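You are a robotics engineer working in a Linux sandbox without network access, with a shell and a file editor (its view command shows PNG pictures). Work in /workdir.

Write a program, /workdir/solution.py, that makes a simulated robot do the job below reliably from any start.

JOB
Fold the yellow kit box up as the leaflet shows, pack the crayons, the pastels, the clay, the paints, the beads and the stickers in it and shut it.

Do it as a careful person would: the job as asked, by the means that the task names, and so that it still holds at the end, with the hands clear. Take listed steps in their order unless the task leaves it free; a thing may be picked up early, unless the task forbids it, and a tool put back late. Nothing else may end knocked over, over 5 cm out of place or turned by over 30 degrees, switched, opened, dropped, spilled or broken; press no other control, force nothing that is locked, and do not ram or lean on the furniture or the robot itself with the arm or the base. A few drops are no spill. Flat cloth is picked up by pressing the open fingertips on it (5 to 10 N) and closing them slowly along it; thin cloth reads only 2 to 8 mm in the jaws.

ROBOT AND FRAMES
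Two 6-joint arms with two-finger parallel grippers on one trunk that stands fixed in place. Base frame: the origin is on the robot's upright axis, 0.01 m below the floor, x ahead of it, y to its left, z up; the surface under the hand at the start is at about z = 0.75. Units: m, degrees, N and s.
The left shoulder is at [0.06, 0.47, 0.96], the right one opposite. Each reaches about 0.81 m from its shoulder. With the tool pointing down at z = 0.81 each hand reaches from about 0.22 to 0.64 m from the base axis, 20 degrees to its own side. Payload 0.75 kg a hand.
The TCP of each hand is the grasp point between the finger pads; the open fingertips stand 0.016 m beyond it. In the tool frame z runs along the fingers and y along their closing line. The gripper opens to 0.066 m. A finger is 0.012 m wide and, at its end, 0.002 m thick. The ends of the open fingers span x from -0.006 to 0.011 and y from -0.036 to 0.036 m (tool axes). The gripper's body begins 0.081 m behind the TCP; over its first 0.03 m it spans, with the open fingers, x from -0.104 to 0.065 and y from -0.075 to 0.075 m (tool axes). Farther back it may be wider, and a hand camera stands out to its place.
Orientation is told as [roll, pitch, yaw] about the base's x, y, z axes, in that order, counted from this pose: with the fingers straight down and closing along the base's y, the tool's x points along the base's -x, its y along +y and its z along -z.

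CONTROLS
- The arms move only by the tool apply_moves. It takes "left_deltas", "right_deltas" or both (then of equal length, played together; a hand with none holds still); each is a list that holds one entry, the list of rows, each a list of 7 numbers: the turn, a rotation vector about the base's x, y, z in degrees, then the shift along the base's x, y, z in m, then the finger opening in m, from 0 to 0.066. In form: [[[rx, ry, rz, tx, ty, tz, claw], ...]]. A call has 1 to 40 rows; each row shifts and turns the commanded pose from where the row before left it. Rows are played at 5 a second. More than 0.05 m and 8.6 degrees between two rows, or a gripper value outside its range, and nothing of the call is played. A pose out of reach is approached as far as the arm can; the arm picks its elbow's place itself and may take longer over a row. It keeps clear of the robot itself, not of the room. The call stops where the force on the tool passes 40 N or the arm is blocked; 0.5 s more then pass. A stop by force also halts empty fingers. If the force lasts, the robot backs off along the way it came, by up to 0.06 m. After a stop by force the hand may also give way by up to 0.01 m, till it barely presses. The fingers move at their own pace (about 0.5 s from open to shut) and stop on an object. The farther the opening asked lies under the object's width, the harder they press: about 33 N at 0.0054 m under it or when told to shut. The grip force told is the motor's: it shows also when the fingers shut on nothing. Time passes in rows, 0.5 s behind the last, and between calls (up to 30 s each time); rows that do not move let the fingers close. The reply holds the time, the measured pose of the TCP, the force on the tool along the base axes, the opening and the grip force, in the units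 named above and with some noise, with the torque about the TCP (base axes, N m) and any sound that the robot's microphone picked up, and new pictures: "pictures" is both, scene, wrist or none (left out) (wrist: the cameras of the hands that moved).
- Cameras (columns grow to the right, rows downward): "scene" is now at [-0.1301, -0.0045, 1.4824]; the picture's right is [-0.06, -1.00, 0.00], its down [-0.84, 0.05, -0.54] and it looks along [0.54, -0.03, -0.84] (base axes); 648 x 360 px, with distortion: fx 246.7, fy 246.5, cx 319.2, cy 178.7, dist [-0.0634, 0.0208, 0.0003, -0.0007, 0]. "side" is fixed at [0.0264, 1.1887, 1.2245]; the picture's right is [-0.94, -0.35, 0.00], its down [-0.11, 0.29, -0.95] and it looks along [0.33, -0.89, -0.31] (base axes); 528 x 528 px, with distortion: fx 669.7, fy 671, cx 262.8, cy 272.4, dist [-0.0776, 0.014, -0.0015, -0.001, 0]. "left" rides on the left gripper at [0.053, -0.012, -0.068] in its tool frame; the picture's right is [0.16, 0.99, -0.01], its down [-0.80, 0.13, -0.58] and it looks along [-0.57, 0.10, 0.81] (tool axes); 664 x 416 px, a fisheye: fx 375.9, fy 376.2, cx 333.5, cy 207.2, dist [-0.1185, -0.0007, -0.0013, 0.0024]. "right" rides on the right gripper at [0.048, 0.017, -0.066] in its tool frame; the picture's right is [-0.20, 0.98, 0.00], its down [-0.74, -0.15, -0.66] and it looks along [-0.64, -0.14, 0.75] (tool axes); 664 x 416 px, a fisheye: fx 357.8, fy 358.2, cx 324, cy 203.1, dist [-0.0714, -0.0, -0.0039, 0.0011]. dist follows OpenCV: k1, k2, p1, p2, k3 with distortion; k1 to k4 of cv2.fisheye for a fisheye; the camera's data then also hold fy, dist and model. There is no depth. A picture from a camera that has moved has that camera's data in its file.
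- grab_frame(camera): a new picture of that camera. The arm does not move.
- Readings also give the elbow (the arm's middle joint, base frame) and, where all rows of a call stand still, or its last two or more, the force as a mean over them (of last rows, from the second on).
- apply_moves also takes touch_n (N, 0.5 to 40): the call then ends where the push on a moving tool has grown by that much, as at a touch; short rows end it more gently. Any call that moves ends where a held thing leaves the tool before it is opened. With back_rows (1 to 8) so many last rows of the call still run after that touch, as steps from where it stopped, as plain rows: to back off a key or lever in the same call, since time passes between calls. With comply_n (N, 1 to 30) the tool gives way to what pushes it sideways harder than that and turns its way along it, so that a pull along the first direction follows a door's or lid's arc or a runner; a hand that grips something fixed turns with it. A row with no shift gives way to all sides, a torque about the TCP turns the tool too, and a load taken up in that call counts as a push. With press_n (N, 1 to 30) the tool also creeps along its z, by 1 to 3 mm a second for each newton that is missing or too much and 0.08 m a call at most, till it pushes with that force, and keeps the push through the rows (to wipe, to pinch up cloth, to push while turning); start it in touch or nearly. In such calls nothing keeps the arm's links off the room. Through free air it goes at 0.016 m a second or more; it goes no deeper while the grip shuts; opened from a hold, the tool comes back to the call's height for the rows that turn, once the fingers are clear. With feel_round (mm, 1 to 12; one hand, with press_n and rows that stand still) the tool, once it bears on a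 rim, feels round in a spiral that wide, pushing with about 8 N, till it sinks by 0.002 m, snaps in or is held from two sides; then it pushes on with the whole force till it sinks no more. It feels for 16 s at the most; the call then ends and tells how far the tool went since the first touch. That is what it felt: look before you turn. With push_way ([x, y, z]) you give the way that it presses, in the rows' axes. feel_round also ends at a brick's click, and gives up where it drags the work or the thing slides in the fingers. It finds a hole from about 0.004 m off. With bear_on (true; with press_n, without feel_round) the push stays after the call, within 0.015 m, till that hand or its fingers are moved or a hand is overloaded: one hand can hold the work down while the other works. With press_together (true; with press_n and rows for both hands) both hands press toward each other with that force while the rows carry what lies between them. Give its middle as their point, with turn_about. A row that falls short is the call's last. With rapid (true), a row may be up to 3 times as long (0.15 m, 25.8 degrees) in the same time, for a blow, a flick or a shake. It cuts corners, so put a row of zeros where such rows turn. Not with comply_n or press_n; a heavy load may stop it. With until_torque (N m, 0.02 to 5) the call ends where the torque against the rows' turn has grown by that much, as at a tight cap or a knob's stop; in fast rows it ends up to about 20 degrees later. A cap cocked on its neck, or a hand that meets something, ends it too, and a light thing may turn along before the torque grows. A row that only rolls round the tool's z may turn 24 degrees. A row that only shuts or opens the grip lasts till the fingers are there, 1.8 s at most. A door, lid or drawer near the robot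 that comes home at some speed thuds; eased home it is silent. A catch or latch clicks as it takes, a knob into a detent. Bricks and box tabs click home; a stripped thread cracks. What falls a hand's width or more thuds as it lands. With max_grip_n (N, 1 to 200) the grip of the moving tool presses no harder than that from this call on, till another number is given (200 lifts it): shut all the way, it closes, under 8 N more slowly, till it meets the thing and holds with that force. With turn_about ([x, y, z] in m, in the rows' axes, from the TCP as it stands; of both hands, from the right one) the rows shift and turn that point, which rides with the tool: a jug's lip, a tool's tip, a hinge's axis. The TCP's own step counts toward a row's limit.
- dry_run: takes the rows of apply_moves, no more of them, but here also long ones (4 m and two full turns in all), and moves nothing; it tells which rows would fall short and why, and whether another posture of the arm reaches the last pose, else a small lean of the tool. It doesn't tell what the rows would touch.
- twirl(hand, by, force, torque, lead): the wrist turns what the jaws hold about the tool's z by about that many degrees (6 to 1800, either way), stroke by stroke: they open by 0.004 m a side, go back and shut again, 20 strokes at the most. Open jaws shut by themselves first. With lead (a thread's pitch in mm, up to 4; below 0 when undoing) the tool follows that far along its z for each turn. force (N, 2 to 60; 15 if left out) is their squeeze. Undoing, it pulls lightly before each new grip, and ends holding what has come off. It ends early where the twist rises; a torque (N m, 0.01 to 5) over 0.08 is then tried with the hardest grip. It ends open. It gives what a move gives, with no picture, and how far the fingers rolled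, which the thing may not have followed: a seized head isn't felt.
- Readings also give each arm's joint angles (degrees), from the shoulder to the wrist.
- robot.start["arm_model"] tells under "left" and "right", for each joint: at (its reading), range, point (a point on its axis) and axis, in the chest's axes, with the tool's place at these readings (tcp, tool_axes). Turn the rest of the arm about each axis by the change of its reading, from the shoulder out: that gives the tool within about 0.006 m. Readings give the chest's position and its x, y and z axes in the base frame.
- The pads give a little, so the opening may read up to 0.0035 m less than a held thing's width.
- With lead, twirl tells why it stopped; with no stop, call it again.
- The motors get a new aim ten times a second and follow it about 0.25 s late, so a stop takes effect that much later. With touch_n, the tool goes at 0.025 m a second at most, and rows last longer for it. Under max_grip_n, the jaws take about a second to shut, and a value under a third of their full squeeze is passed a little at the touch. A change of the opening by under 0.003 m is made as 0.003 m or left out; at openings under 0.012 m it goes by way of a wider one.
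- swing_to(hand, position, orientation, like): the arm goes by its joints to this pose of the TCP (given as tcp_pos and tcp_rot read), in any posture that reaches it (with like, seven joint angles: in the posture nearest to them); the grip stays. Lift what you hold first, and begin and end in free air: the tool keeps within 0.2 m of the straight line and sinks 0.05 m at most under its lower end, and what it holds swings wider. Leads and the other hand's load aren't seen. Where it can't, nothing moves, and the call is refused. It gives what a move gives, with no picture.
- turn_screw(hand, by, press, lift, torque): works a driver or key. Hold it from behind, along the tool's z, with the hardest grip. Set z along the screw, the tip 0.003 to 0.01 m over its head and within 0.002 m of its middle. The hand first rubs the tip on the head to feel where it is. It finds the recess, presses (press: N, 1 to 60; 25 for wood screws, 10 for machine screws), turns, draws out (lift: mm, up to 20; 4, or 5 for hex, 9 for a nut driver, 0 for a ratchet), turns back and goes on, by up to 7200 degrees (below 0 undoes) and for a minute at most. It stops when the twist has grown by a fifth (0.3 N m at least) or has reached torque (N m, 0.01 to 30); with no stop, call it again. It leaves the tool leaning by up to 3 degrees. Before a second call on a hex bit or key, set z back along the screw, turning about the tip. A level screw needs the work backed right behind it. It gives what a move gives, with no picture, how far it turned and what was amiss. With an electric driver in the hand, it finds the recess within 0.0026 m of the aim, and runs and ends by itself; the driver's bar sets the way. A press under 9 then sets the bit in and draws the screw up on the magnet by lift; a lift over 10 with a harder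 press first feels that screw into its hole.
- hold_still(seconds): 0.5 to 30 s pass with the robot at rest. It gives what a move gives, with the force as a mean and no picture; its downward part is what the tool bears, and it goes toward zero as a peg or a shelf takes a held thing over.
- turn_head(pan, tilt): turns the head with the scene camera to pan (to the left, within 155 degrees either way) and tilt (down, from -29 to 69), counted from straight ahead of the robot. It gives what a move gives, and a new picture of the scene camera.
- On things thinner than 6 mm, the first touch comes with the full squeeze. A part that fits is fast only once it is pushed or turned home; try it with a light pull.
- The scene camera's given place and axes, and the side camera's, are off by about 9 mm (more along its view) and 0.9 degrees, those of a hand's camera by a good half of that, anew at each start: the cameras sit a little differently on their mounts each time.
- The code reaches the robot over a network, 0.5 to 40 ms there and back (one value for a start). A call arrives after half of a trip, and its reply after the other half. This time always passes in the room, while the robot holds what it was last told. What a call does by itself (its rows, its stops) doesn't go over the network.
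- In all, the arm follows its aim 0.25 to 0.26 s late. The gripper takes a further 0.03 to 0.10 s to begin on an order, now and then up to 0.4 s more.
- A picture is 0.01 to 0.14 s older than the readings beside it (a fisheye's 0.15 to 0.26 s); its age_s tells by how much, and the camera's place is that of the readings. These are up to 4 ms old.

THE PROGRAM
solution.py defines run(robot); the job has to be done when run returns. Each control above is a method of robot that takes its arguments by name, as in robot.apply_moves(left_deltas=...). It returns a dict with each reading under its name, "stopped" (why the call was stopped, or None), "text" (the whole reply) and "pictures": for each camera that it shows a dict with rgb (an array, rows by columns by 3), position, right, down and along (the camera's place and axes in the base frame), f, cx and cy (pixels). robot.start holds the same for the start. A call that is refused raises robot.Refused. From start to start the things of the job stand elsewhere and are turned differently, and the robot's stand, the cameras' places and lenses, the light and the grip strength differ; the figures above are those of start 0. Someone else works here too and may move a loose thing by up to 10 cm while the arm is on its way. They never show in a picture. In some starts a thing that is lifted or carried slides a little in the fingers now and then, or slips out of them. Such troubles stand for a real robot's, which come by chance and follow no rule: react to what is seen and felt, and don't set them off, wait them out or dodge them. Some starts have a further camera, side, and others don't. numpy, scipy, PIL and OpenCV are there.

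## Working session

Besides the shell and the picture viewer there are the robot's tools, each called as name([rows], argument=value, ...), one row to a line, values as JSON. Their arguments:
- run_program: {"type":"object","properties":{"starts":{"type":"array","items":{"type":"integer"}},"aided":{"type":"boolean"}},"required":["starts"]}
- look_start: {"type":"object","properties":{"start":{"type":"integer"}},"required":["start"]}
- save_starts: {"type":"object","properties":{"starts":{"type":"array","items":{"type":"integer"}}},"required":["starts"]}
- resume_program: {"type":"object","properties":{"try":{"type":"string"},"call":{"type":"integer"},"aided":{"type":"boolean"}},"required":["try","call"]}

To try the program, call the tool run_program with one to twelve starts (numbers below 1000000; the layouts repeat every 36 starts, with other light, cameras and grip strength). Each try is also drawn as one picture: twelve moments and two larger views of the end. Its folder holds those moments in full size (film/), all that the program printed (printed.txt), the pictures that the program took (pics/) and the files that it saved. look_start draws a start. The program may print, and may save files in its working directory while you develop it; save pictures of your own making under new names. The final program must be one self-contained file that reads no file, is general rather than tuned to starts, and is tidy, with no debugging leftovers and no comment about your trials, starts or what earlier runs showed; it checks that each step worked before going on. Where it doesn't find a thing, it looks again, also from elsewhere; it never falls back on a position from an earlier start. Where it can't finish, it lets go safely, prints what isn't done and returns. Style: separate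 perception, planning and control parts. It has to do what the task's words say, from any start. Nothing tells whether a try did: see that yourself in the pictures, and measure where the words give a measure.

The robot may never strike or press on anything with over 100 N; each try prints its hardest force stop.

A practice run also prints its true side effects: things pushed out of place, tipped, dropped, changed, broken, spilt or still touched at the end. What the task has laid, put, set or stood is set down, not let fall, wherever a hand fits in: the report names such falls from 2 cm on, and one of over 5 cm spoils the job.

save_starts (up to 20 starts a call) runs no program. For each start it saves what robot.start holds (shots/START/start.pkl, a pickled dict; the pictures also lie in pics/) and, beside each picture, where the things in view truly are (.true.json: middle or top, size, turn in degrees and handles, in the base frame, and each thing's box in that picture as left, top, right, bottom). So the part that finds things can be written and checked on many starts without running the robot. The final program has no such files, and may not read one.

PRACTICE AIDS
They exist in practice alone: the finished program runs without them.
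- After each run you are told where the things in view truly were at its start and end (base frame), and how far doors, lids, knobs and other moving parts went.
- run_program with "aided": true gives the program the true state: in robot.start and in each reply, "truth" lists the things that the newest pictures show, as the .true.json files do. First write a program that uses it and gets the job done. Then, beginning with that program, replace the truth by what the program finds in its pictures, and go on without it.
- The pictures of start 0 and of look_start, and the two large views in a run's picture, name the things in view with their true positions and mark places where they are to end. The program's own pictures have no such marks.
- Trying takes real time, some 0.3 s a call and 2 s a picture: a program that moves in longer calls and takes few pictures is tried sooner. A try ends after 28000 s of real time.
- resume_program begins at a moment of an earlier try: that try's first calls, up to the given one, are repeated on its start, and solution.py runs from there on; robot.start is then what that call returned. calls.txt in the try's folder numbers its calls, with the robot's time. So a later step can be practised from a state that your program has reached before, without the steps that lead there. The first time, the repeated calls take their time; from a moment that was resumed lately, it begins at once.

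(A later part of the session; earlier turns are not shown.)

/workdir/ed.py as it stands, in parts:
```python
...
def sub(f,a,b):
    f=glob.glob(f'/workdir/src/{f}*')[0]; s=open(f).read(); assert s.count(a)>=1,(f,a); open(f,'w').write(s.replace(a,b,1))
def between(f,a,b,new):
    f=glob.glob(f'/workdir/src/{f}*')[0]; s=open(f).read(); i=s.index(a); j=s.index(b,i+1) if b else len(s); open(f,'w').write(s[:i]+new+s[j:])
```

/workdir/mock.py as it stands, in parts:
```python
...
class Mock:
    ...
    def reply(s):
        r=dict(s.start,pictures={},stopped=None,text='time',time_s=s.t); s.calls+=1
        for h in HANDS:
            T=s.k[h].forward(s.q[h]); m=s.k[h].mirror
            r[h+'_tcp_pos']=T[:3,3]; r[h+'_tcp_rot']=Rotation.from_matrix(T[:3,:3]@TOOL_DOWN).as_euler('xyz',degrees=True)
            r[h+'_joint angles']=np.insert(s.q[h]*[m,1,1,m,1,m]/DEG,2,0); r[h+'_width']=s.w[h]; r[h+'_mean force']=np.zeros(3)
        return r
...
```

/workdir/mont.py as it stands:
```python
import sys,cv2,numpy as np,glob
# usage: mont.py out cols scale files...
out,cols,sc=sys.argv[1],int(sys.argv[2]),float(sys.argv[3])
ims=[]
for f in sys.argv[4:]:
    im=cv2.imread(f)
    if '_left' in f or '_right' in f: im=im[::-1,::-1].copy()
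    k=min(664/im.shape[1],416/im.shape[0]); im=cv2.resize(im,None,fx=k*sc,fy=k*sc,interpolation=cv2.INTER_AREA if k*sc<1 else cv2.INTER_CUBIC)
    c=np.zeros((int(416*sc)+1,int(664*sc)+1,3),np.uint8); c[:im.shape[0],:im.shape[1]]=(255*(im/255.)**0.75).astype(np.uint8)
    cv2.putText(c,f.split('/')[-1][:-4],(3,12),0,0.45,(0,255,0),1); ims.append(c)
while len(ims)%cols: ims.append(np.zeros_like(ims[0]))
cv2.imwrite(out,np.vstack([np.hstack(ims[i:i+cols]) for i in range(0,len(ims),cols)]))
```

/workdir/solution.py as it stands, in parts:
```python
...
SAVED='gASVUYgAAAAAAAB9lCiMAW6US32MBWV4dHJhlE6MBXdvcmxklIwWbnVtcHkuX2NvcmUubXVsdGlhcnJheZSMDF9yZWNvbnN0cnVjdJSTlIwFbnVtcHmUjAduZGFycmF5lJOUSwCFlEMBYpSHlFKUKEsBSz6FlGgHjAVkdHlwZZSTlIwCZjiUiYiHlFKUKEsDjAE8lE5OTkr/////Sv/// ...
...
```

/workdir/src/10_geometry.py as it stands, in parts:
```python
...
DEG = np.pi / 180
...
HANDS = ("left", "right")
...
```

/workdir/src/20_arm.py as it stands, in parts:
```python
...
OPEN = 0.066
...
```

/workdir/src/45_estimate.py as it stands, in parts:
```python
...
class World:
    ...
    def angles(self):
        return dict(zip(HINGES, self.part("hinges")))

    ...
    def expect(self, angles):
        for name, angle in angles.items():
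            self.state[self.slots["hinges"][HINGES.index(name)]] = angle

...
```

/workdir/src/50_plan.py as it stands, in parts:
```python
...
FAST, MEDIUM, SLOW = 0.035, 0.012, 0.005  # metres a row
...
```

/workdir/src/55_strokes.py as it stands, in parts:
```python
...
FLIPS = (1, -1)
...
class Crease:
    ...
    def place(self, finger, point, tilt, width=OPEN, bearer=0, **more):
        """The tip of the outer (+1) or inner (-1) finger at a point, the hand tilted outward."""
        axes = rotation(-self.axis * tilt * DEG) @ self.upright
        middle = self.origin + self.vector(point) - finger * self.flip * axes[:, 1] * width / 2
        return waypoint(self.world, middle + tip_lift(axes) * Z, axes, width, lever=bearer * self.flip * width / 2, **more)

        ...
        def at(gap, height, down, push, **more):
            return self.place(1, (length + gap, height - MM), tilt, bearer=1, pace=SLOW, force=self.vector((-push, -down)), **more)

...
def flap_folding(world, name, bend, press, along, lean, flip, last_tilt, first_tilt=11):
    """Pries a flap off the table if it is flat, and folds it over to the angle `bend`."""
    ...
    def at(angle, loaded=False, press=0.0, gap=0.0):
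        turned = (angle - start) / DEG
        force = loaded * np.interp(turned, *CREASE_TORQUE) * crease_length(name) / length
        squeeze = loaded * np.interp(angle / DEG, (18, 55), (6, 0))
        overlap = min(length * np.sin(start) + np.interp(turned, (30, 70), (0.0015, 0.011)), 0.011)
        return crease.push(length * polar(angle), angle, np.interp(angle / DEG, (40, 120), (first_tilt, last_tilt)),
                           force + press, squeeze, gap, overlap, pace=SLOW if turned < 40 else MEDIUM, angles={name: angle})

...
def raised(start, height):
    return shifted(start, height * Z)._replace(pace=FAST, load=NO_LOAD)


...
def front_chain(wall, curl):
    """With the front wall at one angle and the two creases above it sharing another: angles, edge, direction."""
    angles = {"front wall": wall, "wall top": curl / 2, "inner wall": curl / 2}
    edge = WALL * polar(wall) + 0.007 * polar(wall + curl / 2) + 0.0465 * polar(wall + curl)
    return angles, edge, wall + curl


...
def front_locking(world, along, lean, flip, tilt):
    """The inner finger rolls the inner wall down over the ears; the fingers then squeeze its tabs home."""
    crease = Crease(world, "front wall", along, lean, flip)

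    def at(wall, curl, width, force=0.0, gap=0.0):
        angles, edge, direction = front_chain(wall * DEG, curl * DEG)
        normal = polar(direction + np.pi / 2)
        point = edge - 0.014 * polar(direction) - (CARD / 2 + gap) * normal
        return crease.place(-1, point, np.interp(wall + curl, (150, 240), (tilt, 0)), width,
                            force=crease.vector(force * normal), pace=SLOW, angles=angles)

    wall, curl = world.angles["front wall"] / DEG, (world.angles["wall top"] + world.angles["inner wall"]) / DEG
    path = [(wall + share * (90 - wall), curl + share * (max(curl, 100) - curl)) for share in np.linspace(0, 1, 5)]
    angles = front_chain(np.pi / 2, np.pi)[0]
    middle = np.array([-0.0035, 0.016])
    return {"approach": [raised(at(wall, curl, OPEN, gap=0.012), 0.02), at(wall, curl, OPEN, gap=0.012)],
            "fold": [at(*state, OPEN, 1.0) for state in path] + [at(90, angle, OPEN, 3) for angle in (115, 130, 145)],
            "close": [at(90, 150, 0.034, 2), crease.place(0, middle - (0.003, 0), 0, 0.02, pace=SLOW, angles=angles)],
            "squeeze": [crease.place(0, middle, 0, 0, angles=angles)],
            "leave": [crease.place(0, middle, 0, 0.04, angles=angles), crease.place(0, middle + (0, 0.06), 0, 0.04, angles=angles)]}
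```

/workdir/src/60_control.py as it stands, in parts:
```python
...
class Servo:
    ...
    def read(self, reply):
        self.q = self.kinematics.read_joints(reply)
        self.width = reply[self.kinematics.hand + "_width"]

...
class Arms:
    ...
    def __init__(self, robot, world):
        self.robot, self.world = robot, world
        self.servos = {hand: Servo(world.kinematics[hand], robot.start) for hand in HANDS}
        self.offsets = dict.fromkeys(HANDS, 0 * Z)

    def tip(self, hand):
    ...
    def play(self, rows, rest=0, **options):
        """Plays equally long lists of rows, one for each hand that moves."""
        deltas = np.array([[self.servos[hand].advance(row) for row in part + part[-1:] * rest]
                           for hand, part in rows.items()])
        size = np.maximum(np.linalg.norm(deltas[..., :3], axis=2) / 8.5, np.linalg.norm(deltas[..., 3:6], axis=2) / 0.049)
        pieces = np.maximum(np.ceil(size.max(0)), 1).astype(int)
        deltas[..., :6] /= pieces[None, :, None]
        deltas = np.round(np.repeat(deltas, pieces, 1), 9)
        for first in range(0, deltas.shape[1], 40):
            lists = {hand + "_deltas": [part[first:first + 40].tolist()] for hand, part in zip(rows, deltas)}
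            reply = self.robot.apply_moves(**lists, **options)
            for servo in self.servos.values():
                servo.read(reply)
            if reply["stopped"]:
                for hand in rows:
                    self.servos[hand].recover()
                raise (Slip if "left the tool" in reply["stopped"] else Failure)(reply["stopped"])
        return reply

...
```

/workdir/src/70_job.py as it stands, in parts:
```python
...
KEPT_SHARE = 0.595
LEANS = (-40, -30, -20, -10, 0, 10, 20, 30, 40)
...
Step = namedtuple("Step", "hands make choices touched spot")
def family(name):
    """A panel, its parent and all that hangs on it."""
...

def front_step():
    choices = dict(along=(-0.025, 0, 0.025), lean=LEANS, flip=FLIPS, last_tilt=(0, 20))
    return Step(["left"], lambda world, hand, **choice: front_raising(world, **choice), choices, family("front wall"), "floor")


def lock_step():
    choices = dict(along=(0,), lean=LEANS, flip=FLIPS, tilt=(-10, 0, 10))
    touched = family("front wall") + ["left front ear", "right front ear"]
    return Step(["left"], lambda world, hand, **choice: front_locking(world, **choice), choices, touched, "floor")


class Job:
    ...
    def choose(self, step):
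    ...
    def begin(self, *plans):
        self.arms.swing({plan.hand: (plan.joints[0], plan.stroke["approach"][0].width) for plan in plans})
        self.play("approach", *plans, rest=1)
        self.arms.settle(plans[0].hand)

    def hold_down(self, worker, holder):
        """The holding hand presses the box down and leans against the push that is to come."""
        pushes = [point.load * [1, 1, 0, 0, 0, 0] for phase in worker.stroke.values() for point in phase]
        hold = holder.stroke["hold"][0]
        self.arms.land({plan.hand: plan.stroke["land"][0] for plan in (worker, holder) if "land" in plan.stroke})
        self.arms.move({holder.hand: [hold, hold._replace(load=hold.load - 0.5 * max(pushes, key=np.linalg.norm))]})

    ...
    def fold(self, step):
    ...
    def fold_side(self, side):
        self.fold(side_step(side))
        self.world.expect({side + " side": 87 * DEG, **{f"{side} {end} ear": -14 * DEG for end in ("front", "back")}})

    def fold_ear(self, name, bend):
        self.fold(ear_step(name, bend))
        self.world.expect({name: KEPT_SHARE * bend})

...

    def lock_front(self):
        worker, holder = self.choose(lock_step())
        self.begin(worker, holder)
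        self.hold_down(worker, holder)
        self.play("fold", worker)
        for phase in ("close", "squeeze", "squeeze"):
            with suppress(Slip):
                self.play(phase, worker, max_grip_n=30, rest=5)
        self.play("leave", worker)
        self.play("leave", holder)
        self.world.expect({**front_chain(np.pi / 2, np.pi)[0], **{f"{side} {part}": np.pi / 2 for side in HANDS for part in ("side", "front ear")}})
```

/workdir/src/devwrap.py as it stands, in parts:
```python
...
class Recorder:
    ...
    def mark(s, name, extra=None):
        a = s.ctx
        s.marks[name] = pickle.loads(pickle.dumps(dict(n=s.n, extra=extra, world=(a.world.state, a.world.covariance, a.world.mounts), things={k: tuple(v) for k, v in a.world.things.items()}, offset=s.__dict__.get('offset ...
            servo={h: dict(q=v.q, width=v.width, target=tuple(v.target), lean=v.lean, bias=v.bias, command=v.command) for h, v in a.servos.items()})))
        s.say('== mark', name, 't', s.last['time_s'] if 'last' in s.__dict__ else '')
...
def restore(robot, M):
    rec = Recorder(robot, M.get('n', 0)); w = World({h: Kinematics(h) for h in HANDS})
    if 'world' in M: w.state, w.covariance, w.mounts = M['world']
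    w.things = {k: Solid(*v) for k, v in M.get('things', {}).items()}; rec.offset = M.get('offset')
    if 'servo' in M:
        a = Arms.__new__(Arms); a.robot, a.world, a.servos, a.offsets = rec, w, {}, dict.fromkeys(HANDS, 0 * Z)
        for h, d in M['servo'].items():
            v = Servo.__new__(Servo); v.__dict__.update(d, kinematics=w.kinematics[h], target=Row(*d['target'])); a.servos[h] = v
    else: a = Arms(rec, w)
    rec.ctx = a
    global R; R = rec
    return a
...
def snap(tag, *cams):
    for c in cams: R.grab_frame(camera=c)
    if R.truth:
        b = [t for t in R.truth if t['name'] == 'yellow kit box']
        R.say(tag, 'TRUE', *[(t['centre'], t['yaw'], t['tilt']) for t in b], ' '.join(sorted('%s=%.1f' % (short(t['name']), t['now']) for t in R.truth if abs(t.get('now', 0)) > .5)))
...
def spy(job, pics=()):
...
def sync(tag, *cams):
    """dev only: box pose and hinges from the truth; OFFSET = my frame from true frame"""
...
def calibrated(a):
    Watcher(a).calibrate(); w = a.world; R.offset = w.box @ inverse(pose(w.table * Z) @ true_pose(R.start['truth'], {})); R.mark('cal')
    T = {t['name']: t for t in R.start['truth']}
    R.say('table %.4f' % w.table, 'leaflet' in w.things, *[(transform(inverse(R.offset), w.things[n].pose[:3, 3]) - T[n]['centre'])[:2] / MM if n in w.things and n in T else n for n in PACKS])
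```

```bash
cd /workdir && cat src/45_estimate.py src/47_things.py src/65_watch.py; cat build.py lib.py t4.py s.sh last.sh ed.py
```

```text
# ======================================================================================
# Perception: where the arms, the cameras and the box truly are
# ======================================================================================
TABLE_GUESS = 0.745
CELL = 0.004
PLAN = np.mgrid[0:1:CELL, -0.8:0.8:CELL].transpose(1, 2, 0)


class World:
    """Joint estimate, with covariance, of the arms' errors, the cameras' errors and the box's state."""

    SPREADS = {
        **{f"{hand} joints": DEG * np.array([1, 1, 1, 2.5, 2.5, 2.5]) for hand in HANDS},
        **{f"{hand} base": np.repeat([0.4 * DEG, 3 * MM], 3) for hand in HANDS},
        **{f"{hand} camera": np.repeat([0.2 * DEG, 0.2 * MM], 3) for hand in HANDS},
        "scene camera": np.array([0.7 * DEG] * 3 + [6 * MM, 6 * MM, 14 * MM]),
        "box": np.array([0.02 * DEG, 0.02 * DEG, 3 * DEG, 20 * MM, 20 * MM, 12 * MM]),
        "hinges": np.full(len(HINGES), 0.01 * DEG),
    }
    VIEW_SPREAD = np.repeat([0.12 * DEG, 0.5 * MM], 3)

    def __init__(self, kinematics):
        self.kinematics, self.mounts, self.things, self.slots = kinematics, {}, {}, {}
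        size = 0
        for name, spread in self.SPREADS.items():
            self.slots[name] = np.arange(size, size + len(spread))
            size += len(spread)
        self.state = np.zeros(size)
        self.covariance = np.diag(np.concatenate(list(self.SPREADS.values())) ** 2)

    def part(self, name):
        return self.state[self.slots[name]]

    @property
    def box(self):
        roll, pitch, yaw, *position = self.part("box")
        return pose(position, rotation(Z * yaw) @ rotation([roll, pitch, 0]))

    @property
    def angles(self):
        return dict(zip(HINGES, self.part("hinges")))

    @property
    def table(self):
        return self.part("box")[5]

    def expect(self, angles):
        for name, angle in angles.items():
            self.state[self.slots["hinges"][HINGES.index(name)]] = angle

    def solids(self, angles):
        """The box's panels, with some of its angles changed, and the other things on the table."""
        box, frames = self.box, panel_frames({**self.angles, **angles})
        return {**{name: Solid(box @ frames[name] @ flat.pose, flat.size) for name, flat in FLAT_SOLIDS.items()},
                **self.things, "base plate": BASE_PLATE}

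    def base(self, hand):
        shoulder = pose(self.kinematics[hand].shoulder)
        return shoulder @ small_pose(self.part(hand + " base")) @ inverse(shoulder)

    def tip(self, hand, q):
        """True pose of the fingertips at the given joint readings."""
        return self.base(hand) @ self.kinematics[hand].forward(q + self.part(hand + " joints")) @ TIP

    def joints_for(self, hand, tip, near=None):
        """The joint readings at which the fingertips truly have this pose, or None."""
        q = self.kinematics[hand].solve(inverse(self.base(hand)) @ tip @ inverse(TIP), near)
        return None if q is None else q - self.part(hand + " joints")

    def eye(self, view):
        if view.camera not in HANDS:
            return view.given_pose @ small_pose(self.part("scene camera"))
        return (self.tip(view.camera, view.joints[view.camera]) @ small_pose(self.part(view.camera + " camera"))
                @ inverse(TIP) @ self.mounts[view.camera])

    def panel_poses(self):
        return self.box @ np.array(list(panel_frames(self.angles).values()))

    def twists(self, measure, slots):
        """How the poses that `measure` returns move with each state variable, as 4x4 rates."""
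        back = np.linalg.inv(measure())
        rates = []
        for slot in slots:
            self.state[slot] += 1e-6
            rates.append((measure() @ back - np.eye(4)) / 1e-6)
            self.state[slot] -= 1e-6
        return np.array(rates)

    def camera_slots(self, view):
        kinds = ("joints", "base", "camera") if view.camera in HANDS else ("camera",)
        return np.concatenate([self.slots[f"{view.camera} {kind}"] for kind in kinds])

    def refine(self, views, match, reaches, guesses=None):
        """Fits the state to the box's edges in the views; returns the number of edge points that agree."""
        size = len(self.state)
        start, slack = self.state.copy(), np.zeros((len(views), 6))
        prior = np.diag(np.r_[np.zeros(size), np.tile(self.VIEW_SPREAD, len(views)) ** -2.0])
        prior[:size, :size] = np.linalg.inv(self.covariance)
        box_slots = np.r_[self.slots["box"], self.slots["hinges"]]
        for round_number, reach in enumerate(reaches):
            information = prior.copy()
            pull = prior @ np.r_[start - self.state, -slack.ravel()]
            poses, box_rates, agreeing = self.panel_poses(), self.twists(self.panel_poses, box_slots), []
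            for number, view in enumerate(views):
                eye = self.eye(view) @ small_pose(slack[number])
                guessed = guesses is not None and round_number < len(reaches) // 2
                points, owners, seen, normals = match(view, self.box @ guesses[number] if guessed else eye, poses, reach)
                pixels = view.project(eye, points)
                errors = np.sum((seen - pixels) * normals, 1)
                gradient = np.stack([np.sum((view.project(eye, points + 1e-5 * axis) - pixels) * normals, 1)
                                     for axis in (X, Y, Z)], 1) / 1e-5
                full = np.c_[points, np.ones(len(points))]
                slopes = np.zeros((len(points), len(pull)))
                slopes[:, box_slots] = np.einsum("ni,knij,nj->nk", gradient, box_rates[:, owners, :3], full)
                slots = self.camera_slots(view)
                eye_rates = self.twists(lambda: self.eye(view), slots)
                slopes[:, slots] = -np.einsum("ni,kij,nj->nk", gradient, eye_rates[:, :3], full)
                slopes[:, size + 6 * number:size + 6 * number + 6] = -np.c_[
                    np.cross(points - eye[:3, 3], gradient) @ eye[:3, :3], gradient @ eye[:3, :3]]
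                scale = 50 if guessed else reach / 3
                weighted = slopes.T / (1 + (errors / scale) ** 2)
                information += weighted @ slopes
                pull += weighted @ errors
                agreeing.append(int(np.sum(np.abs(errors) < 1.2)))
            step = np.linalg.solve(information, pull)
            self.state += step[:size]
            slack += step[size:].reshape(-1, 6)
        self.covariance = np.linalg.inv(information)[:size, :size]
        return agreeing


def match_outline(view, eye, poses, reach):
    """Finds the cut edges where the card shows against the table."""
    frames = poses[EDGE_OWNERS]
    points = np.einsum("nij,nj->ni", frames[:, :3, :3], EDGE_POINTS) + frames[:, :3, 3]
    outwards = np.einsum("nij,nj->ni", frames[:, :3, :3], EDGE_OUTWARDS)
    faces, sight = frames[:, :3, 2], eye[:3, 3] - points
    towards = np.sign(np.sum(faces * sight, 1)) * np.where(np.sum(outwards * sight, 1) > 0, -0.2, 0.5)
    points = points + faces * CARD * towards[:, None]
    pixels, normals = view.edge_pixels(eye, points, np.cross(faces, outwards), outwards)
    profiles = Profiles(pixels, normals, reach)
    card, table = profiles.flanks(view.yellowness)
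    inside, outside = profiles.flanks(view.brightness)
    allowed = ((card > 0.14) & (table < 0.06) & (inside > 45) & (outside > 40)
               & (outside > 0.45 * inside) & (inside > 0.55 * outside))
    found, offsets = profiles.peak(-profiles.slope(view.warmth), allowed)
    found &= ~SLIT
    return points[found], EDGE_OWNERS[found], (pixels + normals * offsets[:, None])[found], normals[found]


SLIT = (np.abs(np.abs(EDGE_POINTS[:, 0]) - 0.0985) < 0.002) & (np.abs(EDGE_POINTS[:, 1]) < 0.146)


def card_evidence(view, blur):
    """+1 where the picture shows card, -1 where it shows something else that is lit, else 0."""
    evidence = np.where(view.brightness > 45, np.where(view.yellowness > 0.14, 1, -1), 0)
    return cv2.GaussianBlur(evidence.astype(np.float32), (0, 0), blur)


def outline_probes():
    """Points just inside and just outside the flat blank, and the evidence expected at them."""
    points, outwards = EDGE_POINTS[~SLIT][::4], EDGE_OUTWARDS[~SLIT][::4]
    return np.r_[points - 0.01 * outwards, points + 0.01 * outwards], np.repeat([1.0, -1.0], len(points))


def plan_pixels(view, eye, height):
    """Where the cells of a level plan of the table show in a picture."""
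    return view.project(eye, np.dstack([PLAN, np.full(PLAN.shape[:2], height)]))


def search_plan(plan, probes, expected, yaws):
    """Where a pattern of probes best finds what it expects: (score, x, y, yaw)."""
    best = (-np.inf,)
    for yaw in DEG * np.array(yaws):
        kernel = np.zeros((201, 201), np.float32)
        cells = np.round((probes @ rotation(Z * yaw).T)[:, :2] / CELL).astype(int) + 100
        np.add.at(kernel, tuple(cells.T), expected / len(expected))
        scores = cv2.filter2D(plan, -1, kernel, borderType=cv2.BORDER_CONSTANT)
        best = max(best, (scores.max(), *PLAN[np.unravel_index(np.argmax(scores), scores.shape)], yaw))
    return best


def search_blank(view, eye):
    """Rough place of the flat blank on the table: (score, x, y, yaw)."""
    plan = sample(card_evidence(view, 1), plan_pixels(view, eye, TABLE_GUESS))
    return search_plan(plan, *outline_probes(), range(0, 360, 2))


def align_to_blank(view, eye):
    """A camera's pose in the frame of the flat blank, from a guess that may be degrees off."""
    probes, expected = outline_probes()
    turns = DEG * np.mgrid[-12:13, -12:13, -8:9:2].reshape(3, -1).T
    pixels = view.pixels(transform(inverse(eye), probes) @ Rotation.from_rotvec(turns).as_matrix())
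    eye = eye @ pose(axes=rotation(turns[np.argmax(sample(card_evidence(view, 3), pixels) @ expected)]))
    flat = np.tile(np.eye(4), (len(PANELS), 1, 1))
    damping = np.diag(np.repeat([1 * DEG, 5 * MM], 3) ** -2.0)
    for reach in (16, 16, 12, 12, 8, 8, 5, 3):
        points, _, seen, normals = match_outline(view, eye, flat, reach)
        pixels = view.project(eye, points)
        errors = np.sum((seen - pixels) * normals, 1)
        slopes = np.stack([np.sum((view.project(eye @ small_pose(step), points) - pixels) * normals, 1)
                           for step in 1e-6 * np.eye(6)], 1) / 1e-6
        weighted = slopes.T / (1 + (2 * errors / reach) ** 2)
        eye = eye @ small_pose(np.linalg.solve(weighted @ slopes + damping, weighted @ errors))
    return eye


# ======================================================================================
# Perception: the packs and the leaflet
# ======================================================================================
LOOKALIKES = {"paints": ["card"], "crayons": ["paints"], "beads": ["crayons"]}
LEAFLET_SIZE, LEAFLET_LEAN = np.array([0.004, 0.42, 0.3]), 30 * DEG


def rectangle(length, width, yaw):
    """A turned rectangle as a mask of plan cells."""
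    x, y, _ = np.moveaxis(CELL * np.mgrid[-20:21, -20:21, :1].transpose(1, 2, 3, 0)[:, :, 0] @ rotation(Z * yaw), -1, 0)
    return ((np.abs(x) < length / 2) & (np.abs(y) < width / 2)).astype(np.float32)


def average(plan, mask):
    return cv2.filter2D(plan, -1, mask / mask.sum(), borderType=cv2.BORDER_CONSTANT)


def find_pack(view, eye, name, ground, allowed=True):
    """A pack that lies at the height `ground` within the allowed pixels, as a solid, or None."""
    size = PACKS[name].size
    pixels = plan_pixels(view, eye, ground + size[2] / 2)
    own = sample((view.mask(name) + 0.7 * view.mask(*LOOKALIKES.get(name, ()))) * allowed, pixels)
    bare = sample(view.mask("table"), pixels)
    best = (-np.inf,)
    for yaw in np.arange(0, 180, 15) * DEG:
        ring = rectangle(*size[:2] + 0.04, yaw) - rectangle(*size[:2] + 0.016, yaw)
        scores = (average(own, rectangle(*size[:2], yaw)) - average(own, ring)) * np.minimum(average(bare, ring) / 0.55, 1)
        best = max(best, (scores.max(), *PLAN[np.unravel_index(np.argmax(scores), scores.shape)], yaw))
    if best[0] < 0.4:
        return None
    return fit_pack(view, eye, name, ground, *best[1:])


def fit_pack(view, eye, name, ground, x, y, yaw):
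    """Fits a pack's place and size to how far its patch of colour reaches in each direction."""
    def solid(values):
        size = PACKS[name].size * values[3]
        return Solid(level_pose(*values[:2], ground + size[2] / 2, values[2]), size)

    start = np.array([x, y, yaw, 1])
    colour = view.chroma[view.silhouette(eye, corners(solid([x, y, yaw, 0.8])))]
    rivals = np.min([np.abs(view.chroma - view.tints[other]) for other in ("table", "card", "grey")], 0)
    patch = np.abs(view.chroma - np.median(colour.real) - 1j * np.median(colour.imag)) < np.minimum(rivals, 0.35)
    patch &= view.silhouette(eye, corners(solid(start)._replace(size=PACKS[name].size + (0.03, 0.03, 0))))
    patch = cv2.morphologyEx(patch.astype(np.uint8), cv2.MORPH_CLOSE, np.ones((5, 5)))
    _, parts, stats, _ = cv2.connectedComponentsWithStats(cv2.morphologyEx(patch, cv2.MORPH_OPEN, np.ones((3, 3))))
    if len(stats) < 2:
        return None
    large = 1 + np.flatnonzero(stats[1:, cv2.CC_STAT_AREA] > 0.1 * stats[1:, cv2.CC_STAT_AREA].max())
    directions = polar(np.arange(0, 360, 5) * DEG)
    reach = (np.argwhere(np.isin(parts, large))[:, ::-1] @ directions).max(0) + 0.5

    def misfit(values):
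        return np.r_[(view.project(eye, corners(solid(values))) @ directions).max(0) - reach, 45 * (values[3] - 1)]

    fits = [least_squares(misfit, start + (0, 0, turn, 0), loss="soft_l1", x_scale=(MM, MM, DEG, 0.02))
            for turn in (0, np.pi / 2)]
    best = min(fits, key=lambda fit: fit.cost).x
    return solid(best) if 0.75 < best[3] < 1.18 else None


def find_packs(view, world, names):
    """Those of the named packs that the picture shows on the table."""
    eye, found = world.eye(view), {}
    allowed = ~view.silhouette(eye, *(transform(frame, panel.outline) for frame, panel in zip(world.panel_poses(), PANELS.values())))
    for name in (name for name in PACKS if name in names):
        pack = find_pack(view, eye, name, world.table, allowed)
        if pack:
            found[name] = pack
            allowed &= ~view.silhouette(eye, corners(pack))
    return found


def find_leaflet(view, eye, table):
    """The leaflet as a leaning slab, from where its white lower edge stands on the table, or None."""
    pixels = plan_pixels(view, eye, table)
    lit = np.median(view.brightness[view.mask("table") > 0])
    plan = sample(view.mask("grey") * (view.brightness > 0.8 * lit) - view.mask("table"), pixels)
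    half = LEAFLET_SIZE[1] / 2
    along = np.linspace(0.01 - half, half - 0.01, 40)
    white = [(x, y, 0) for x in (0.005, 0.012) for y in along]
    bare = [(-x, y, 0) for x, y, _ in white] + [(x, side * (half + y), 0) for x in (0.005, 0.012)
                                                 for side in (1, -1) for y in np.arange(0.01, 0.07, 0.01)]
    score, x, y, yaw = search_plan(plan, np.array(white + bare), np.repeat([1, -1], [len(white), len(bare)]), range(-60, 61))
    if score < 0.5:
        return None
    return Solid(level_pose(x, y, table, yaw) @ pose(axes=rotation(Y * LEAFLET_LEAN)) @ pose(LEAFLET_SIZE * Z / 2), LEAFLET_SIZE)


# ======================================================================================
# Control: looking
# ======================================================================================
CALIBRATION_VIEWS = 7


class Watcher:
    """Takes the cameras to where they see what is needed and keeps the world up to date."""

    def __init__(self, arms):
        self.arms, self.world, self.robot = arms, arms.world, arms.robot

    def overview(self, pan=0):
        self.arms.swing({hand: (PARKED[hand], OPEN) for hand in HANDS})
        return self.arms.views(self.robot.turn_head(pan=pan, tilt=52))[0]

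    def note_things(self, view):
        self.world.things.update(find_packs(view, self.world, PACKS))
        leaflet = find_leaflet(view, self.world.eye(view), self.world.table)
        if leaflet:
            self.world.things["leaflet"] = leaflet

    def calibration_postures(self, hand):
        """Postures as unlike each other as can be, from all of which the hand sees the flat blank."""
        targets = {"left": (-0.08, 0.03), "right": (0.05, 0.22)}[hand]
        choices = dict(target=[y * Y for y in targets], distance=(0.22, 0.3), lean=(10, 25, 40),
                       bearing=range(-120, 121, 40), spin=range(-150, 151, 60))
        here = self.arms.servos[hand].q
        plans = Planner(self.world, margin=0.04).plans(hand, partial(viewing, self.world, hand), choices, (), here)
        options = np.array([plan.joints[0] for plan in plans if plan.cost < 1.5
                            and (self.world.tip(hand, plan.joints[0]) @ self.world.mounts[hand])[2, 2] < -0.65])
        chosen = [options[0]]
        while len(chosen) < CALIBRATION_VIEWS:
            chosen.append(options[np.argmax(cdist(options, chosen, "seuclidean", V=options.var(0)).min(1))])
        return sorted(chosen, key=lambda q: q[5])

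    def calibrate(self):
        world = self.world
        for view in self.arms.views(self.robot.start):
            if view.camera in HANDS:
                given = inverse(world.kinematics[view.camera].read_tcp(self.robot.start)) @ view.given_pose
                world.mounts[view.camera] = fit_mount(view, given)
        for pan in (0, 25, -25):
            scene = self.overview(pan)
            score, x, y, yaw = search_blank(scene, scene.given_pose)
            if score > 0.5:
                break
        else:
            raise Failure("the flat box is not to be seen")
        world.state[world.slots["box"]] = 0, 0, yaw, x, y, TABLE_GUESS
        self.note_things(scene)
        views = [scene]
        for hand in HANDS:
            for q in self.calibration_postures(hand):
                self.arms.swing({other(hand): (PARKED[other(hand)], OPEN), hand: (q, OPEN)}, rest=3)
                views += self.arms.look(hand)
        guesses = [align_to_blank(view, inverse(world.box) @ world.eye(view)) for view in views]
        agreeing = world.refine(views, match_outline, (4, 4, 4, 8, 5, 3, 3), guesses)
        R.say('agreeing', agreeing)
        self.note_things(scene)


import sys,glob,pickle,base64
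# build.py exp.py [calN | run mark]
src=''.join(open(f).read() for f in sorted(glob.glob('src/[0-9]*.py')))
if len(sys.argv)>1:
    M={}
    if len(sys.argv)==3: M=dict(world=pickle.load(open(sys.argv[2]+'.pkl','rb')))
    if len(sys.argv)==4:
        f=glob.glob(f'runs/{sys.argv[2]}*/log.pkl')[0]; M=dict(pickle.load(open(f,'rb'))['marks'][sys.argv[3]],name=sys.argv[3]); print('resume',f.split('/')[1],'call',M['n'])
    i=sys.argv[2][3:] if len(sys.argv)==3 else f.split('/')[1].split('start')[1] if len(sys.argv)==4 else ''
    if M.get('offset') is None and glob.glob(f'off{i}.pkl'): M['offset']=pickle.load(open(f'off{i}.pkl','rb'))
    src+='\n\nSAVED=%r\n'%base64.b64encode(pickle.dumps(M)).decode()+open('src/devwrap.py').read()+open('src/'+sys.argv[1]).read()
compile(src,'s','exec'); open('solution.py','w').write(src.rstrip()+'\n')
import os; os.environ['OMP_NUM_THREADS']=os.environ['OPENBLAS_NUM_THREADS']='1'
import glob,pickle,json,sys,time
for f in sorted(glob.glob('/workdir/src/[0-9]*.py')): exec(compile(open(f).read(),f,'exec'))
np.set_printoptions(precision=2,suppress=True,linewidth=200)
from dev import truth,true_box,shot
from plot import plot,grid
KIN={h:Kinematics(h) for h in HANDS}
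def views_of(e,cams=('left','right','scene')):
    return [View(c,p,{h:KIN[h].read_joints(e) for h in HANDS},{h:e[h+'_width'] for h in HANDS}) for c,p in e.get('pictures',{}).items() if c in cams]
def logged(run):
    """[(entry, View, World)] for every picture that a run took"""
    d=sorted(glob.glob(f'/workdir/runs/{run}*'))[0]; P=pickle.load(open(d+'/log.pkl','rb')); L=P['log']; files=[f for f in sorted(glob.glob(d+'/pics/*.png'),key=lambda f:int(os.path.basename(f).split('_')[0])) if '/000_' not in f and 'side' not in f]
    E=[e for e in L[1:] if e['pictures']]; out=[]
    for e,f in zip(E,files[-len(E):]):
        c=[c for c in e['pictures'] if c!='side'][0]; assert c in f; p=dict(e['pictures'][c],rgb=cv2.imread(f)[...,::-1]); w=World(KIN); w.state=e['state'].copy(); w.mounts=e['mounts']
        out.append((e,View(c,p,{h:e['servo'][h]['q'] for h in HANDS},{h:e['servo'][h]['w'] for h in HANDS}),w))
    return out
from lib import *
def load(run,mark):
    M=pickle.load(open(glob.glob(f'runs/{run}*/log.pkl')[0],'rb'))['marks'][mark]; w=World(KIN); w.state,w.covariance,w.mounts=M['world']; w.things={k:Solid(*v) for k,v in M['things'].items()}
    class S: pass
    a=S(); a.world=w; a.robot=None; a.servos={}
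    for h in HANDS: a.servos[h]=S(); a.servos[h].q=PARKED[h]
    return w,Job(a)
if __name__=='__main__':
    w,j=load('028_start2','s1'); name='right side'
    for hand in HANDS:
        ch=dict(along=(-.07,-.04,-.01,.01,.04,.07),lean=LEANS,flip=FLIPS,first_tilt=(11,),last_tilt=(-20,0,20))
        W=j.plans(hand,partial(flap_folding,w,name,148*DEG,7),ch,family(name))
        print(hand,len(W),[(round(p.cost,2),*p.choice.values()) for p in W[:40]])
        H=j.holders(other(hand),'floor'); print(len(H),[(round(p.cost,2),*p.choice.values()) for p in H[:5]])
# sh s.sh [from-line]: say.txt of the newest run(s), short
n=$(ls runs | tail -1 | cut -c1-3); for d in runs/${n}_*; do echo "## $d"; tail -n +${1:-1} $d/say.txt | sed 's/TRUE ([^)]*)//' | grep -v '^ *[~^]*$\|^  File\|^    ' | cut -c1-${2:-150}; done
# last.sh [cols scale]: say.txt + montage of the newest run
d=$(ls -d runs/* | tail -1); echo $d; cat $d/say.txt; python3 mont.py v/m.png ${1:-3} ${2:-0.7} $(ls $d/pics/*.png | grep -v /000_ | tail -${3:-12})
import glob
def sub(f,a,b):
    f=glob.glob(f'/workdir/src/{f}*')[0]; s=open(f).read(); assert s.count(a)>=1,(f,a); open(f,'w').write(s.replace(a,b,1))
def between(f,a,b,new):
    f=glob.glob(f'/workdir/src/{f}*')[0]; s=open(f).read(); i=s.index(a); j=s.index(b,i+1) if b else len(s); open(f,'w').write(s[:i]+new+s[j:])
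```

```bash
cd /workdir && sh last.sh 3 0.75 6 | cut -c1-220; cat mock.py
```

```text
runs/037_start9
[125] plan l 0.01 [0, 0, 1, 10] r 0.20 [0.0, 0.06, 28, 25, 180]
[132] close l at [  1.2 -82.8  18.1] miss [1.2 2.2 0.6] push [-0.1 -0.5 -0.4] F [ 2 -2  5] w 20
[133] close TRUE ([0.422, 0.064, 0.745], -171.0, 0) fw=88.6 iw=80.9 lfe=89.5 rbe=-6.9 rfe=89.5 rs=88.6 wt=82.9
[134] g30 l at [  0.8 -87.2  18.6] miss [0.8 0.8 1.1] push [-0.4  0.2 -1.3] F [-5  6  0] w 8
[135]  TRUE ([0.422, 0.064, 0.745], -171.0, 0) fw=90.0 iw=109.2 lfe=89.6 rbe=-6.9 rfe=89.6 rs=88.4 wt=70.9
[136] g10 l at [  0.9 -87.1  18.5] miss [0.9 0.9 1. ] push [-0.  -0.2 -0.9] F [-5  8  0] w 9
[137]  TRUE ([0.422, 0.064, 0.745], -171.0, 0) fw=89.9 iw=109.2 lfe=89.6 rbe=-6.9 rfe=89.6 rs=88.4 wt=70.9
[138] g10 l at [  0.9 -86.6  16.5] miss [0.9 1.4 2. ] push [-0.4  0.  -9. ] F [ 1  0 17] w 9
[139]  TRUE ([0.422, 0.064, 0.745], -171.0, 0) fw=89.8 iw=103.7 lfe=89.6 rbe=-6.9 rfe=89.6 rs=88.6 wt=76.6
[140] g10 l at [  1.9 -86.9   9.4] miss [ 1.9  1.1 -4.1] push [ 0.7 -1.6 -9.2] F [-6 10 11] w 9
[141]  TRUE ([0.422, 0.064, 0.745], -171.0, 0) fw=89.6 iw=100.5 lfe=89.6 rbe=-6.9 rfe=89.6 rs=88.7 wt=79.9
[142]    ! ['heard: click, click']
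[142] g20 l at [  2.  -86.9   9.2] miss [ 2.   1.1 -3.3] push [  0.5  -1.3 -16.1] F [-1  2 19] w 8
[143]  TRUE ([0.422, 0.064, 0.745], -171.0, 0) fw=89.6 iw=100.2 lfe=89.6 rbe=-6.9 rfe=89.6 rs=88.7 wt=80.2
[148] f2 TRUE ([0.422, 0.064, 0.745], -171.0, 0) fw=89.5 iw=99.8 lfe=89.6 rbe=-6.9 rfe=89.6 rs=88.7 wt=79.2
[148] == mark f2 t 286.6
[151] f3 TRUE ([0.422, 0.064, 0.745], -171.0, 0) fw=89.5 iw=99.8 lfe=89.6 rfe=89.6 wt=79.2
# python3 mock.py [start] : dry-runs solution.py on an ideal robot (no contacts), prints say.txt tail
import os; os.environ['OMP_NUM_THREADS']='1'
import sys,pickle,json,numpy as np
from dev import shot,truth
G={'MOCK':1}; exec(compile(open('solution.py').read(),'solution.py','exec'),G); globals().update({k:v for k,v in G.items() if not k.startswith('__')})
i=int(sys.argv[1]) if len(sys.argv)>1 else 0
class Mock:
    class Refused(Exception): pass
    def __init__(s,i):
        s.start=shot(i); s.start['truth']=list(truth(i).values()); s.k={h:Kinematics(h) for h in HANDS}; s.t=0; s.pics=0; s.calls=0
        s.q={h:s.k[h].read_joints(s.start) for h in HANDS}; s.cmd={h:Servo(s.k[h],s.start).command for h in HANDS}; s.w={h:OPEN for h in HANDS}
        M=pickle.loads(G['base64'].b64decode(G['SAVED'])) if 'SAVED' in G else {}
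        for h,d in M.get('servo',{}).items(): s.q[h]=d['q']; s.cmd[h]=d['command']; s.w[h]=d['width']
    def reply(s):
        r=dict(s.start,pictures={},stopped=None,text='time',time_s=s.t); s.calls+=1
        for h in HANDS:
            T=s.k[h].forward(s.q[h]); m=s.k[h].mirror
            r[h+'_tcp_pos']=T[:3,3]; r[h+'_tcp_rot']=Rotation.from_matrix(T[:3,:3]@TOOL_DOWN).as_euler('xyz',degrees=True)
            r[h+'_joint angles']=np.insert(s.q[h]*[m,1,1,m,1,m]/DEG,2,0); r[h+'_width']=s.w[h]; r[h+'_mean force']=np.zeros(3)
        return r
    def apply_moves(s,**kw):
        for h in HANDS:
            if h+'_deltas' not in kw: continue
            rows=np.array(kw[h+'_deltas'][0]); assert len(rows)<=40
            for d in rows:
                assert 0<=d[6]<=.066
                s.cmd[h]=pose(s.cmd[h][:3,3]+d[3:6],rotation(d[:3]*DEG)@s.cmd[h][:3,:3]); s.w[h]=d[6]
                qc=s.k[h].solve(s.cmd[h],s.q[h]); q=qc
                for _ in range(4): q=qc+SAG_PER_LOAD*s.k[h].gravity_load(q)
                s.q[h]=q
        s.t+=len(rows)*.2+.5
        return s.reply()
    def hold_still(s,seconds): s.t+=seconds; return s.reply()
    def turn_head(s,**kw): return dict(s.reply(),pictures={'scene':s.start['pictures']['scene']})
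    def grab_frame(s,camera): s.pics+=1; return dict(stopped=None,text='taken',truth=s.start['truth'],pictures={camera:s.start['pictures'][camera]})
G['World'].refine=lambda s,views,*a,**k:[999]*len(views); G['align_to_blank']=lambda v,e:e
G['Arms'].land=lambda s,goals:s.move({h:[g] for h,g in goals.items()},rest=6)
m=Mock(i); os.makedirs('/tmp/mock',exist_ok=True); os.chdir('/tmp/mock'); G['run'](m)
t=open('say.txt').read(); print('ERROR '+t[-400:] if 'Traceback' in t or 'Error' in t or 'Failure' in t else 'ok','time %.0f calls %d pics %d'%(m.t,m.calls,m.pics))
```

View /workdir/v/m.png

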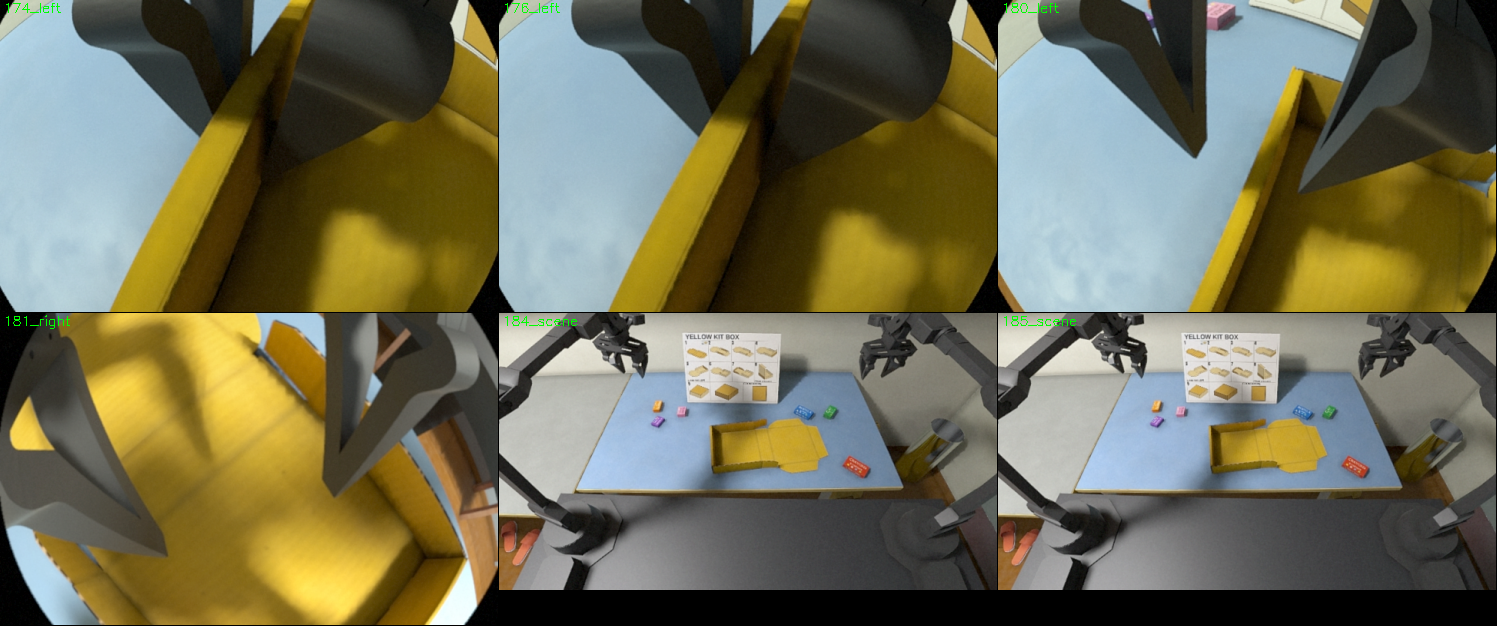

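```bash
cd /workdir
python3 - <<'E'
from ed import *
between('55','    angles = front_chain(np.pi / 2, np.pi)[0]',None,'''    def astride(outward, up, width, down=0):
        return crease.place(0, (outward, up), 0, width, force=-down * Z, angles=front_chain(np.pi / 2, np.pi)[0])

    return {"approach": [raised(at(wall, curl, OPEN, gap=0.012), 0.02), at(wall, curl, OPEN, gap=0.012)],
            "fold": [at(*state, OPEN, 1.0) for state in path] + [at(90, angle, OPEN, 3) for angle in (115, 130, 145)],
            "close": [at(90, 150, 0.034, 2), astride(-0.0065, 0.018, 0.02)._replace(pace=SLOW)],
            "squeeze": [astride(-0.0035, 0.018, 0)],
            "drag": [astride(-0.0035, 0.015, 0, 7), astride(-0.0035, 0.013, 0, 14)],
            "home": [astride(-0.0035, 0.011, 0, 20)],
            "reopen": [astride(-0.0035, 0.012, 0), astride(-0.0035, 0.012, 0.02), astride(-0.0035, 0.018, 0.02)],
            "leave": [astride(-0.0035, 0.018, 0.04), raised(astride(-0.0035, 0.018, 0.04), 0.06)]}


''')
between('70','    def lock_front',None,'''    def lock_front(self):
        worker, holder = self.choose(lock_step())
        self.begin(worker, holder)
        self.hold_down(worker, holder)
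        self.play("fold", worker)
        clicks = self.arms.clicks
        for _ in range(4):
            for phase, grip in (("close", 30), ("squeeze", 30), ("squeeze", 10), ("drag", 10), ("home", 20), ("reopen", 20)):
                with suppress(Slip):
                    self.play(phase, worker, max_grip_n=grip, rest=7)
            if self.arms.clicks > clicks:
                break
        self.play("leave", worker, max_grip_n=200)
        self.play("leave", holder)
        self.world.expect({**front_chain(np.pi / 2, np.pi)[0], **{f"{side} {part}": np.pi / 2 for side in HANDS for part in ("side", "front ear")}})

    def fold_lid_part(self, name, bend):
        self.fold(lid_part_step(name, bend))
        self.world.expect({name: KEPT_SHARE * bend})


''')
sub('70','def front_step','''def lid_part_step(name, bend):
    along = (-0.05, -0.025, 0, 0.025, 0.05) if name == "lid flap" else (-0.025, 0, 0.025, 0.05)
    choices = dict(along=along, lean=LEANS, flip=FLIPS, last_tilt=(-20, 0, 20))
    return Step(["right"], lambda world, hand, **choice: flap_folding(world, name, bend, 3, **choice), choices, family("lid"), "lid")


def front_step''')
sub('60','''        self.offsets = dict.fromkeys(HANDS, 0 * Z)
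''','''        self.offsets, self.clicks = dict.fromkeys(HANDS, 0 * Z), 0
''')
sub('60','''            for servo in self.servos.values():
                servo.read(reply)
''','''            for servo in self.servos.values():
                servo.read(reply)
            self.clicks += reply["text"].count("click")
''')
sub('devwrap','a.robot, a.world, a.servos, a.offsets = rec, w, {}, dict.fromkeys(HANDS, 0 * Z)','a.robot, a.world, a.servos, a.offsets, a.clicks = rec, w, {}, dict.fromkeys(HANDS, 0 * Z), 0')
E
cat > src/e7.py <<'E'
def experiment(a, w):
    j = spy(Job(a), ('lift', 'fold'))
    S = [('cal', lambda: calibrated(a), 'lid', -9), ('s1', lambda: j.fold_side('left'), 'left side', 60), ('s2', lambda: j.fold_side('right'), 'right side', 60),
         ('e1', lambda: j.fold_ear('left front ear', 135 * DEG), 'left front ear', 50), ('e2', lambda: j.fold_ear('right front ear', 135 * DEG), 'right front ear', 50),
         ('f1', j.raise_front, 'front wall', 30), ('f2', j.lock_front, 'front wall', 80),
         ('b1', lambda: j.fold_ear('left back ear', 150 * DEG), 'left back ear', 50), ('b2', lambda: j.fold_ear('right back ear', 150 * DEG), 'right back ear', 50),
         ('w1', lambda: j.fold_lid_part('left lid wing', 162 * DEG), 'left lid wing', 50), ('w2', lambda: j.fold_lid_part('right lid wing', 162 * DEG), 'right lid wing', 50),
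         ('w3', lambda: j.fold_lid_part('lid flap', 162 * DEG), 'lid flap', 50)]
    done = pickle.loads(base64.b64decode(SAVED)).get('name'); k = [s[0] for s in S].index(done) + 1 if done else 0
    for tag, f, n, least in S[k:]:
        f(); sync(tag, 'left', 'right'); R.mark(tag)
        if w.angles[n] < least * DEG: break
    snap('end', 'scene')
E
python3 build.py e7.py 037_start9 f2 && time python3 mock.py 9; grep plan /tmp/mock/say.txt
```

```text
resume 037_start9 call 148
ERROR ^^^^^^^^^^^^^^^^^^^^^^^^^
  File "solution.py", line 1479, in fold_ear
    self.fold(ear_step(name, bend))
    ~~~~~~~~~^^^^^^^^^^^^^^^^^^^^^^
  File "solution.py", line 1457, in fold
    worker, holder = self.choose(step)
                     ~~~~~~~~~~~^^^^^^
  File "solution.py", line 1418, in choose
    raise Failure("there is no room for both hands")
Failure: there is no room for both hands

 time 0 calls 0 pics 0
real	0m0.891s
user	0m0.847s
sys	0m0.040s
```

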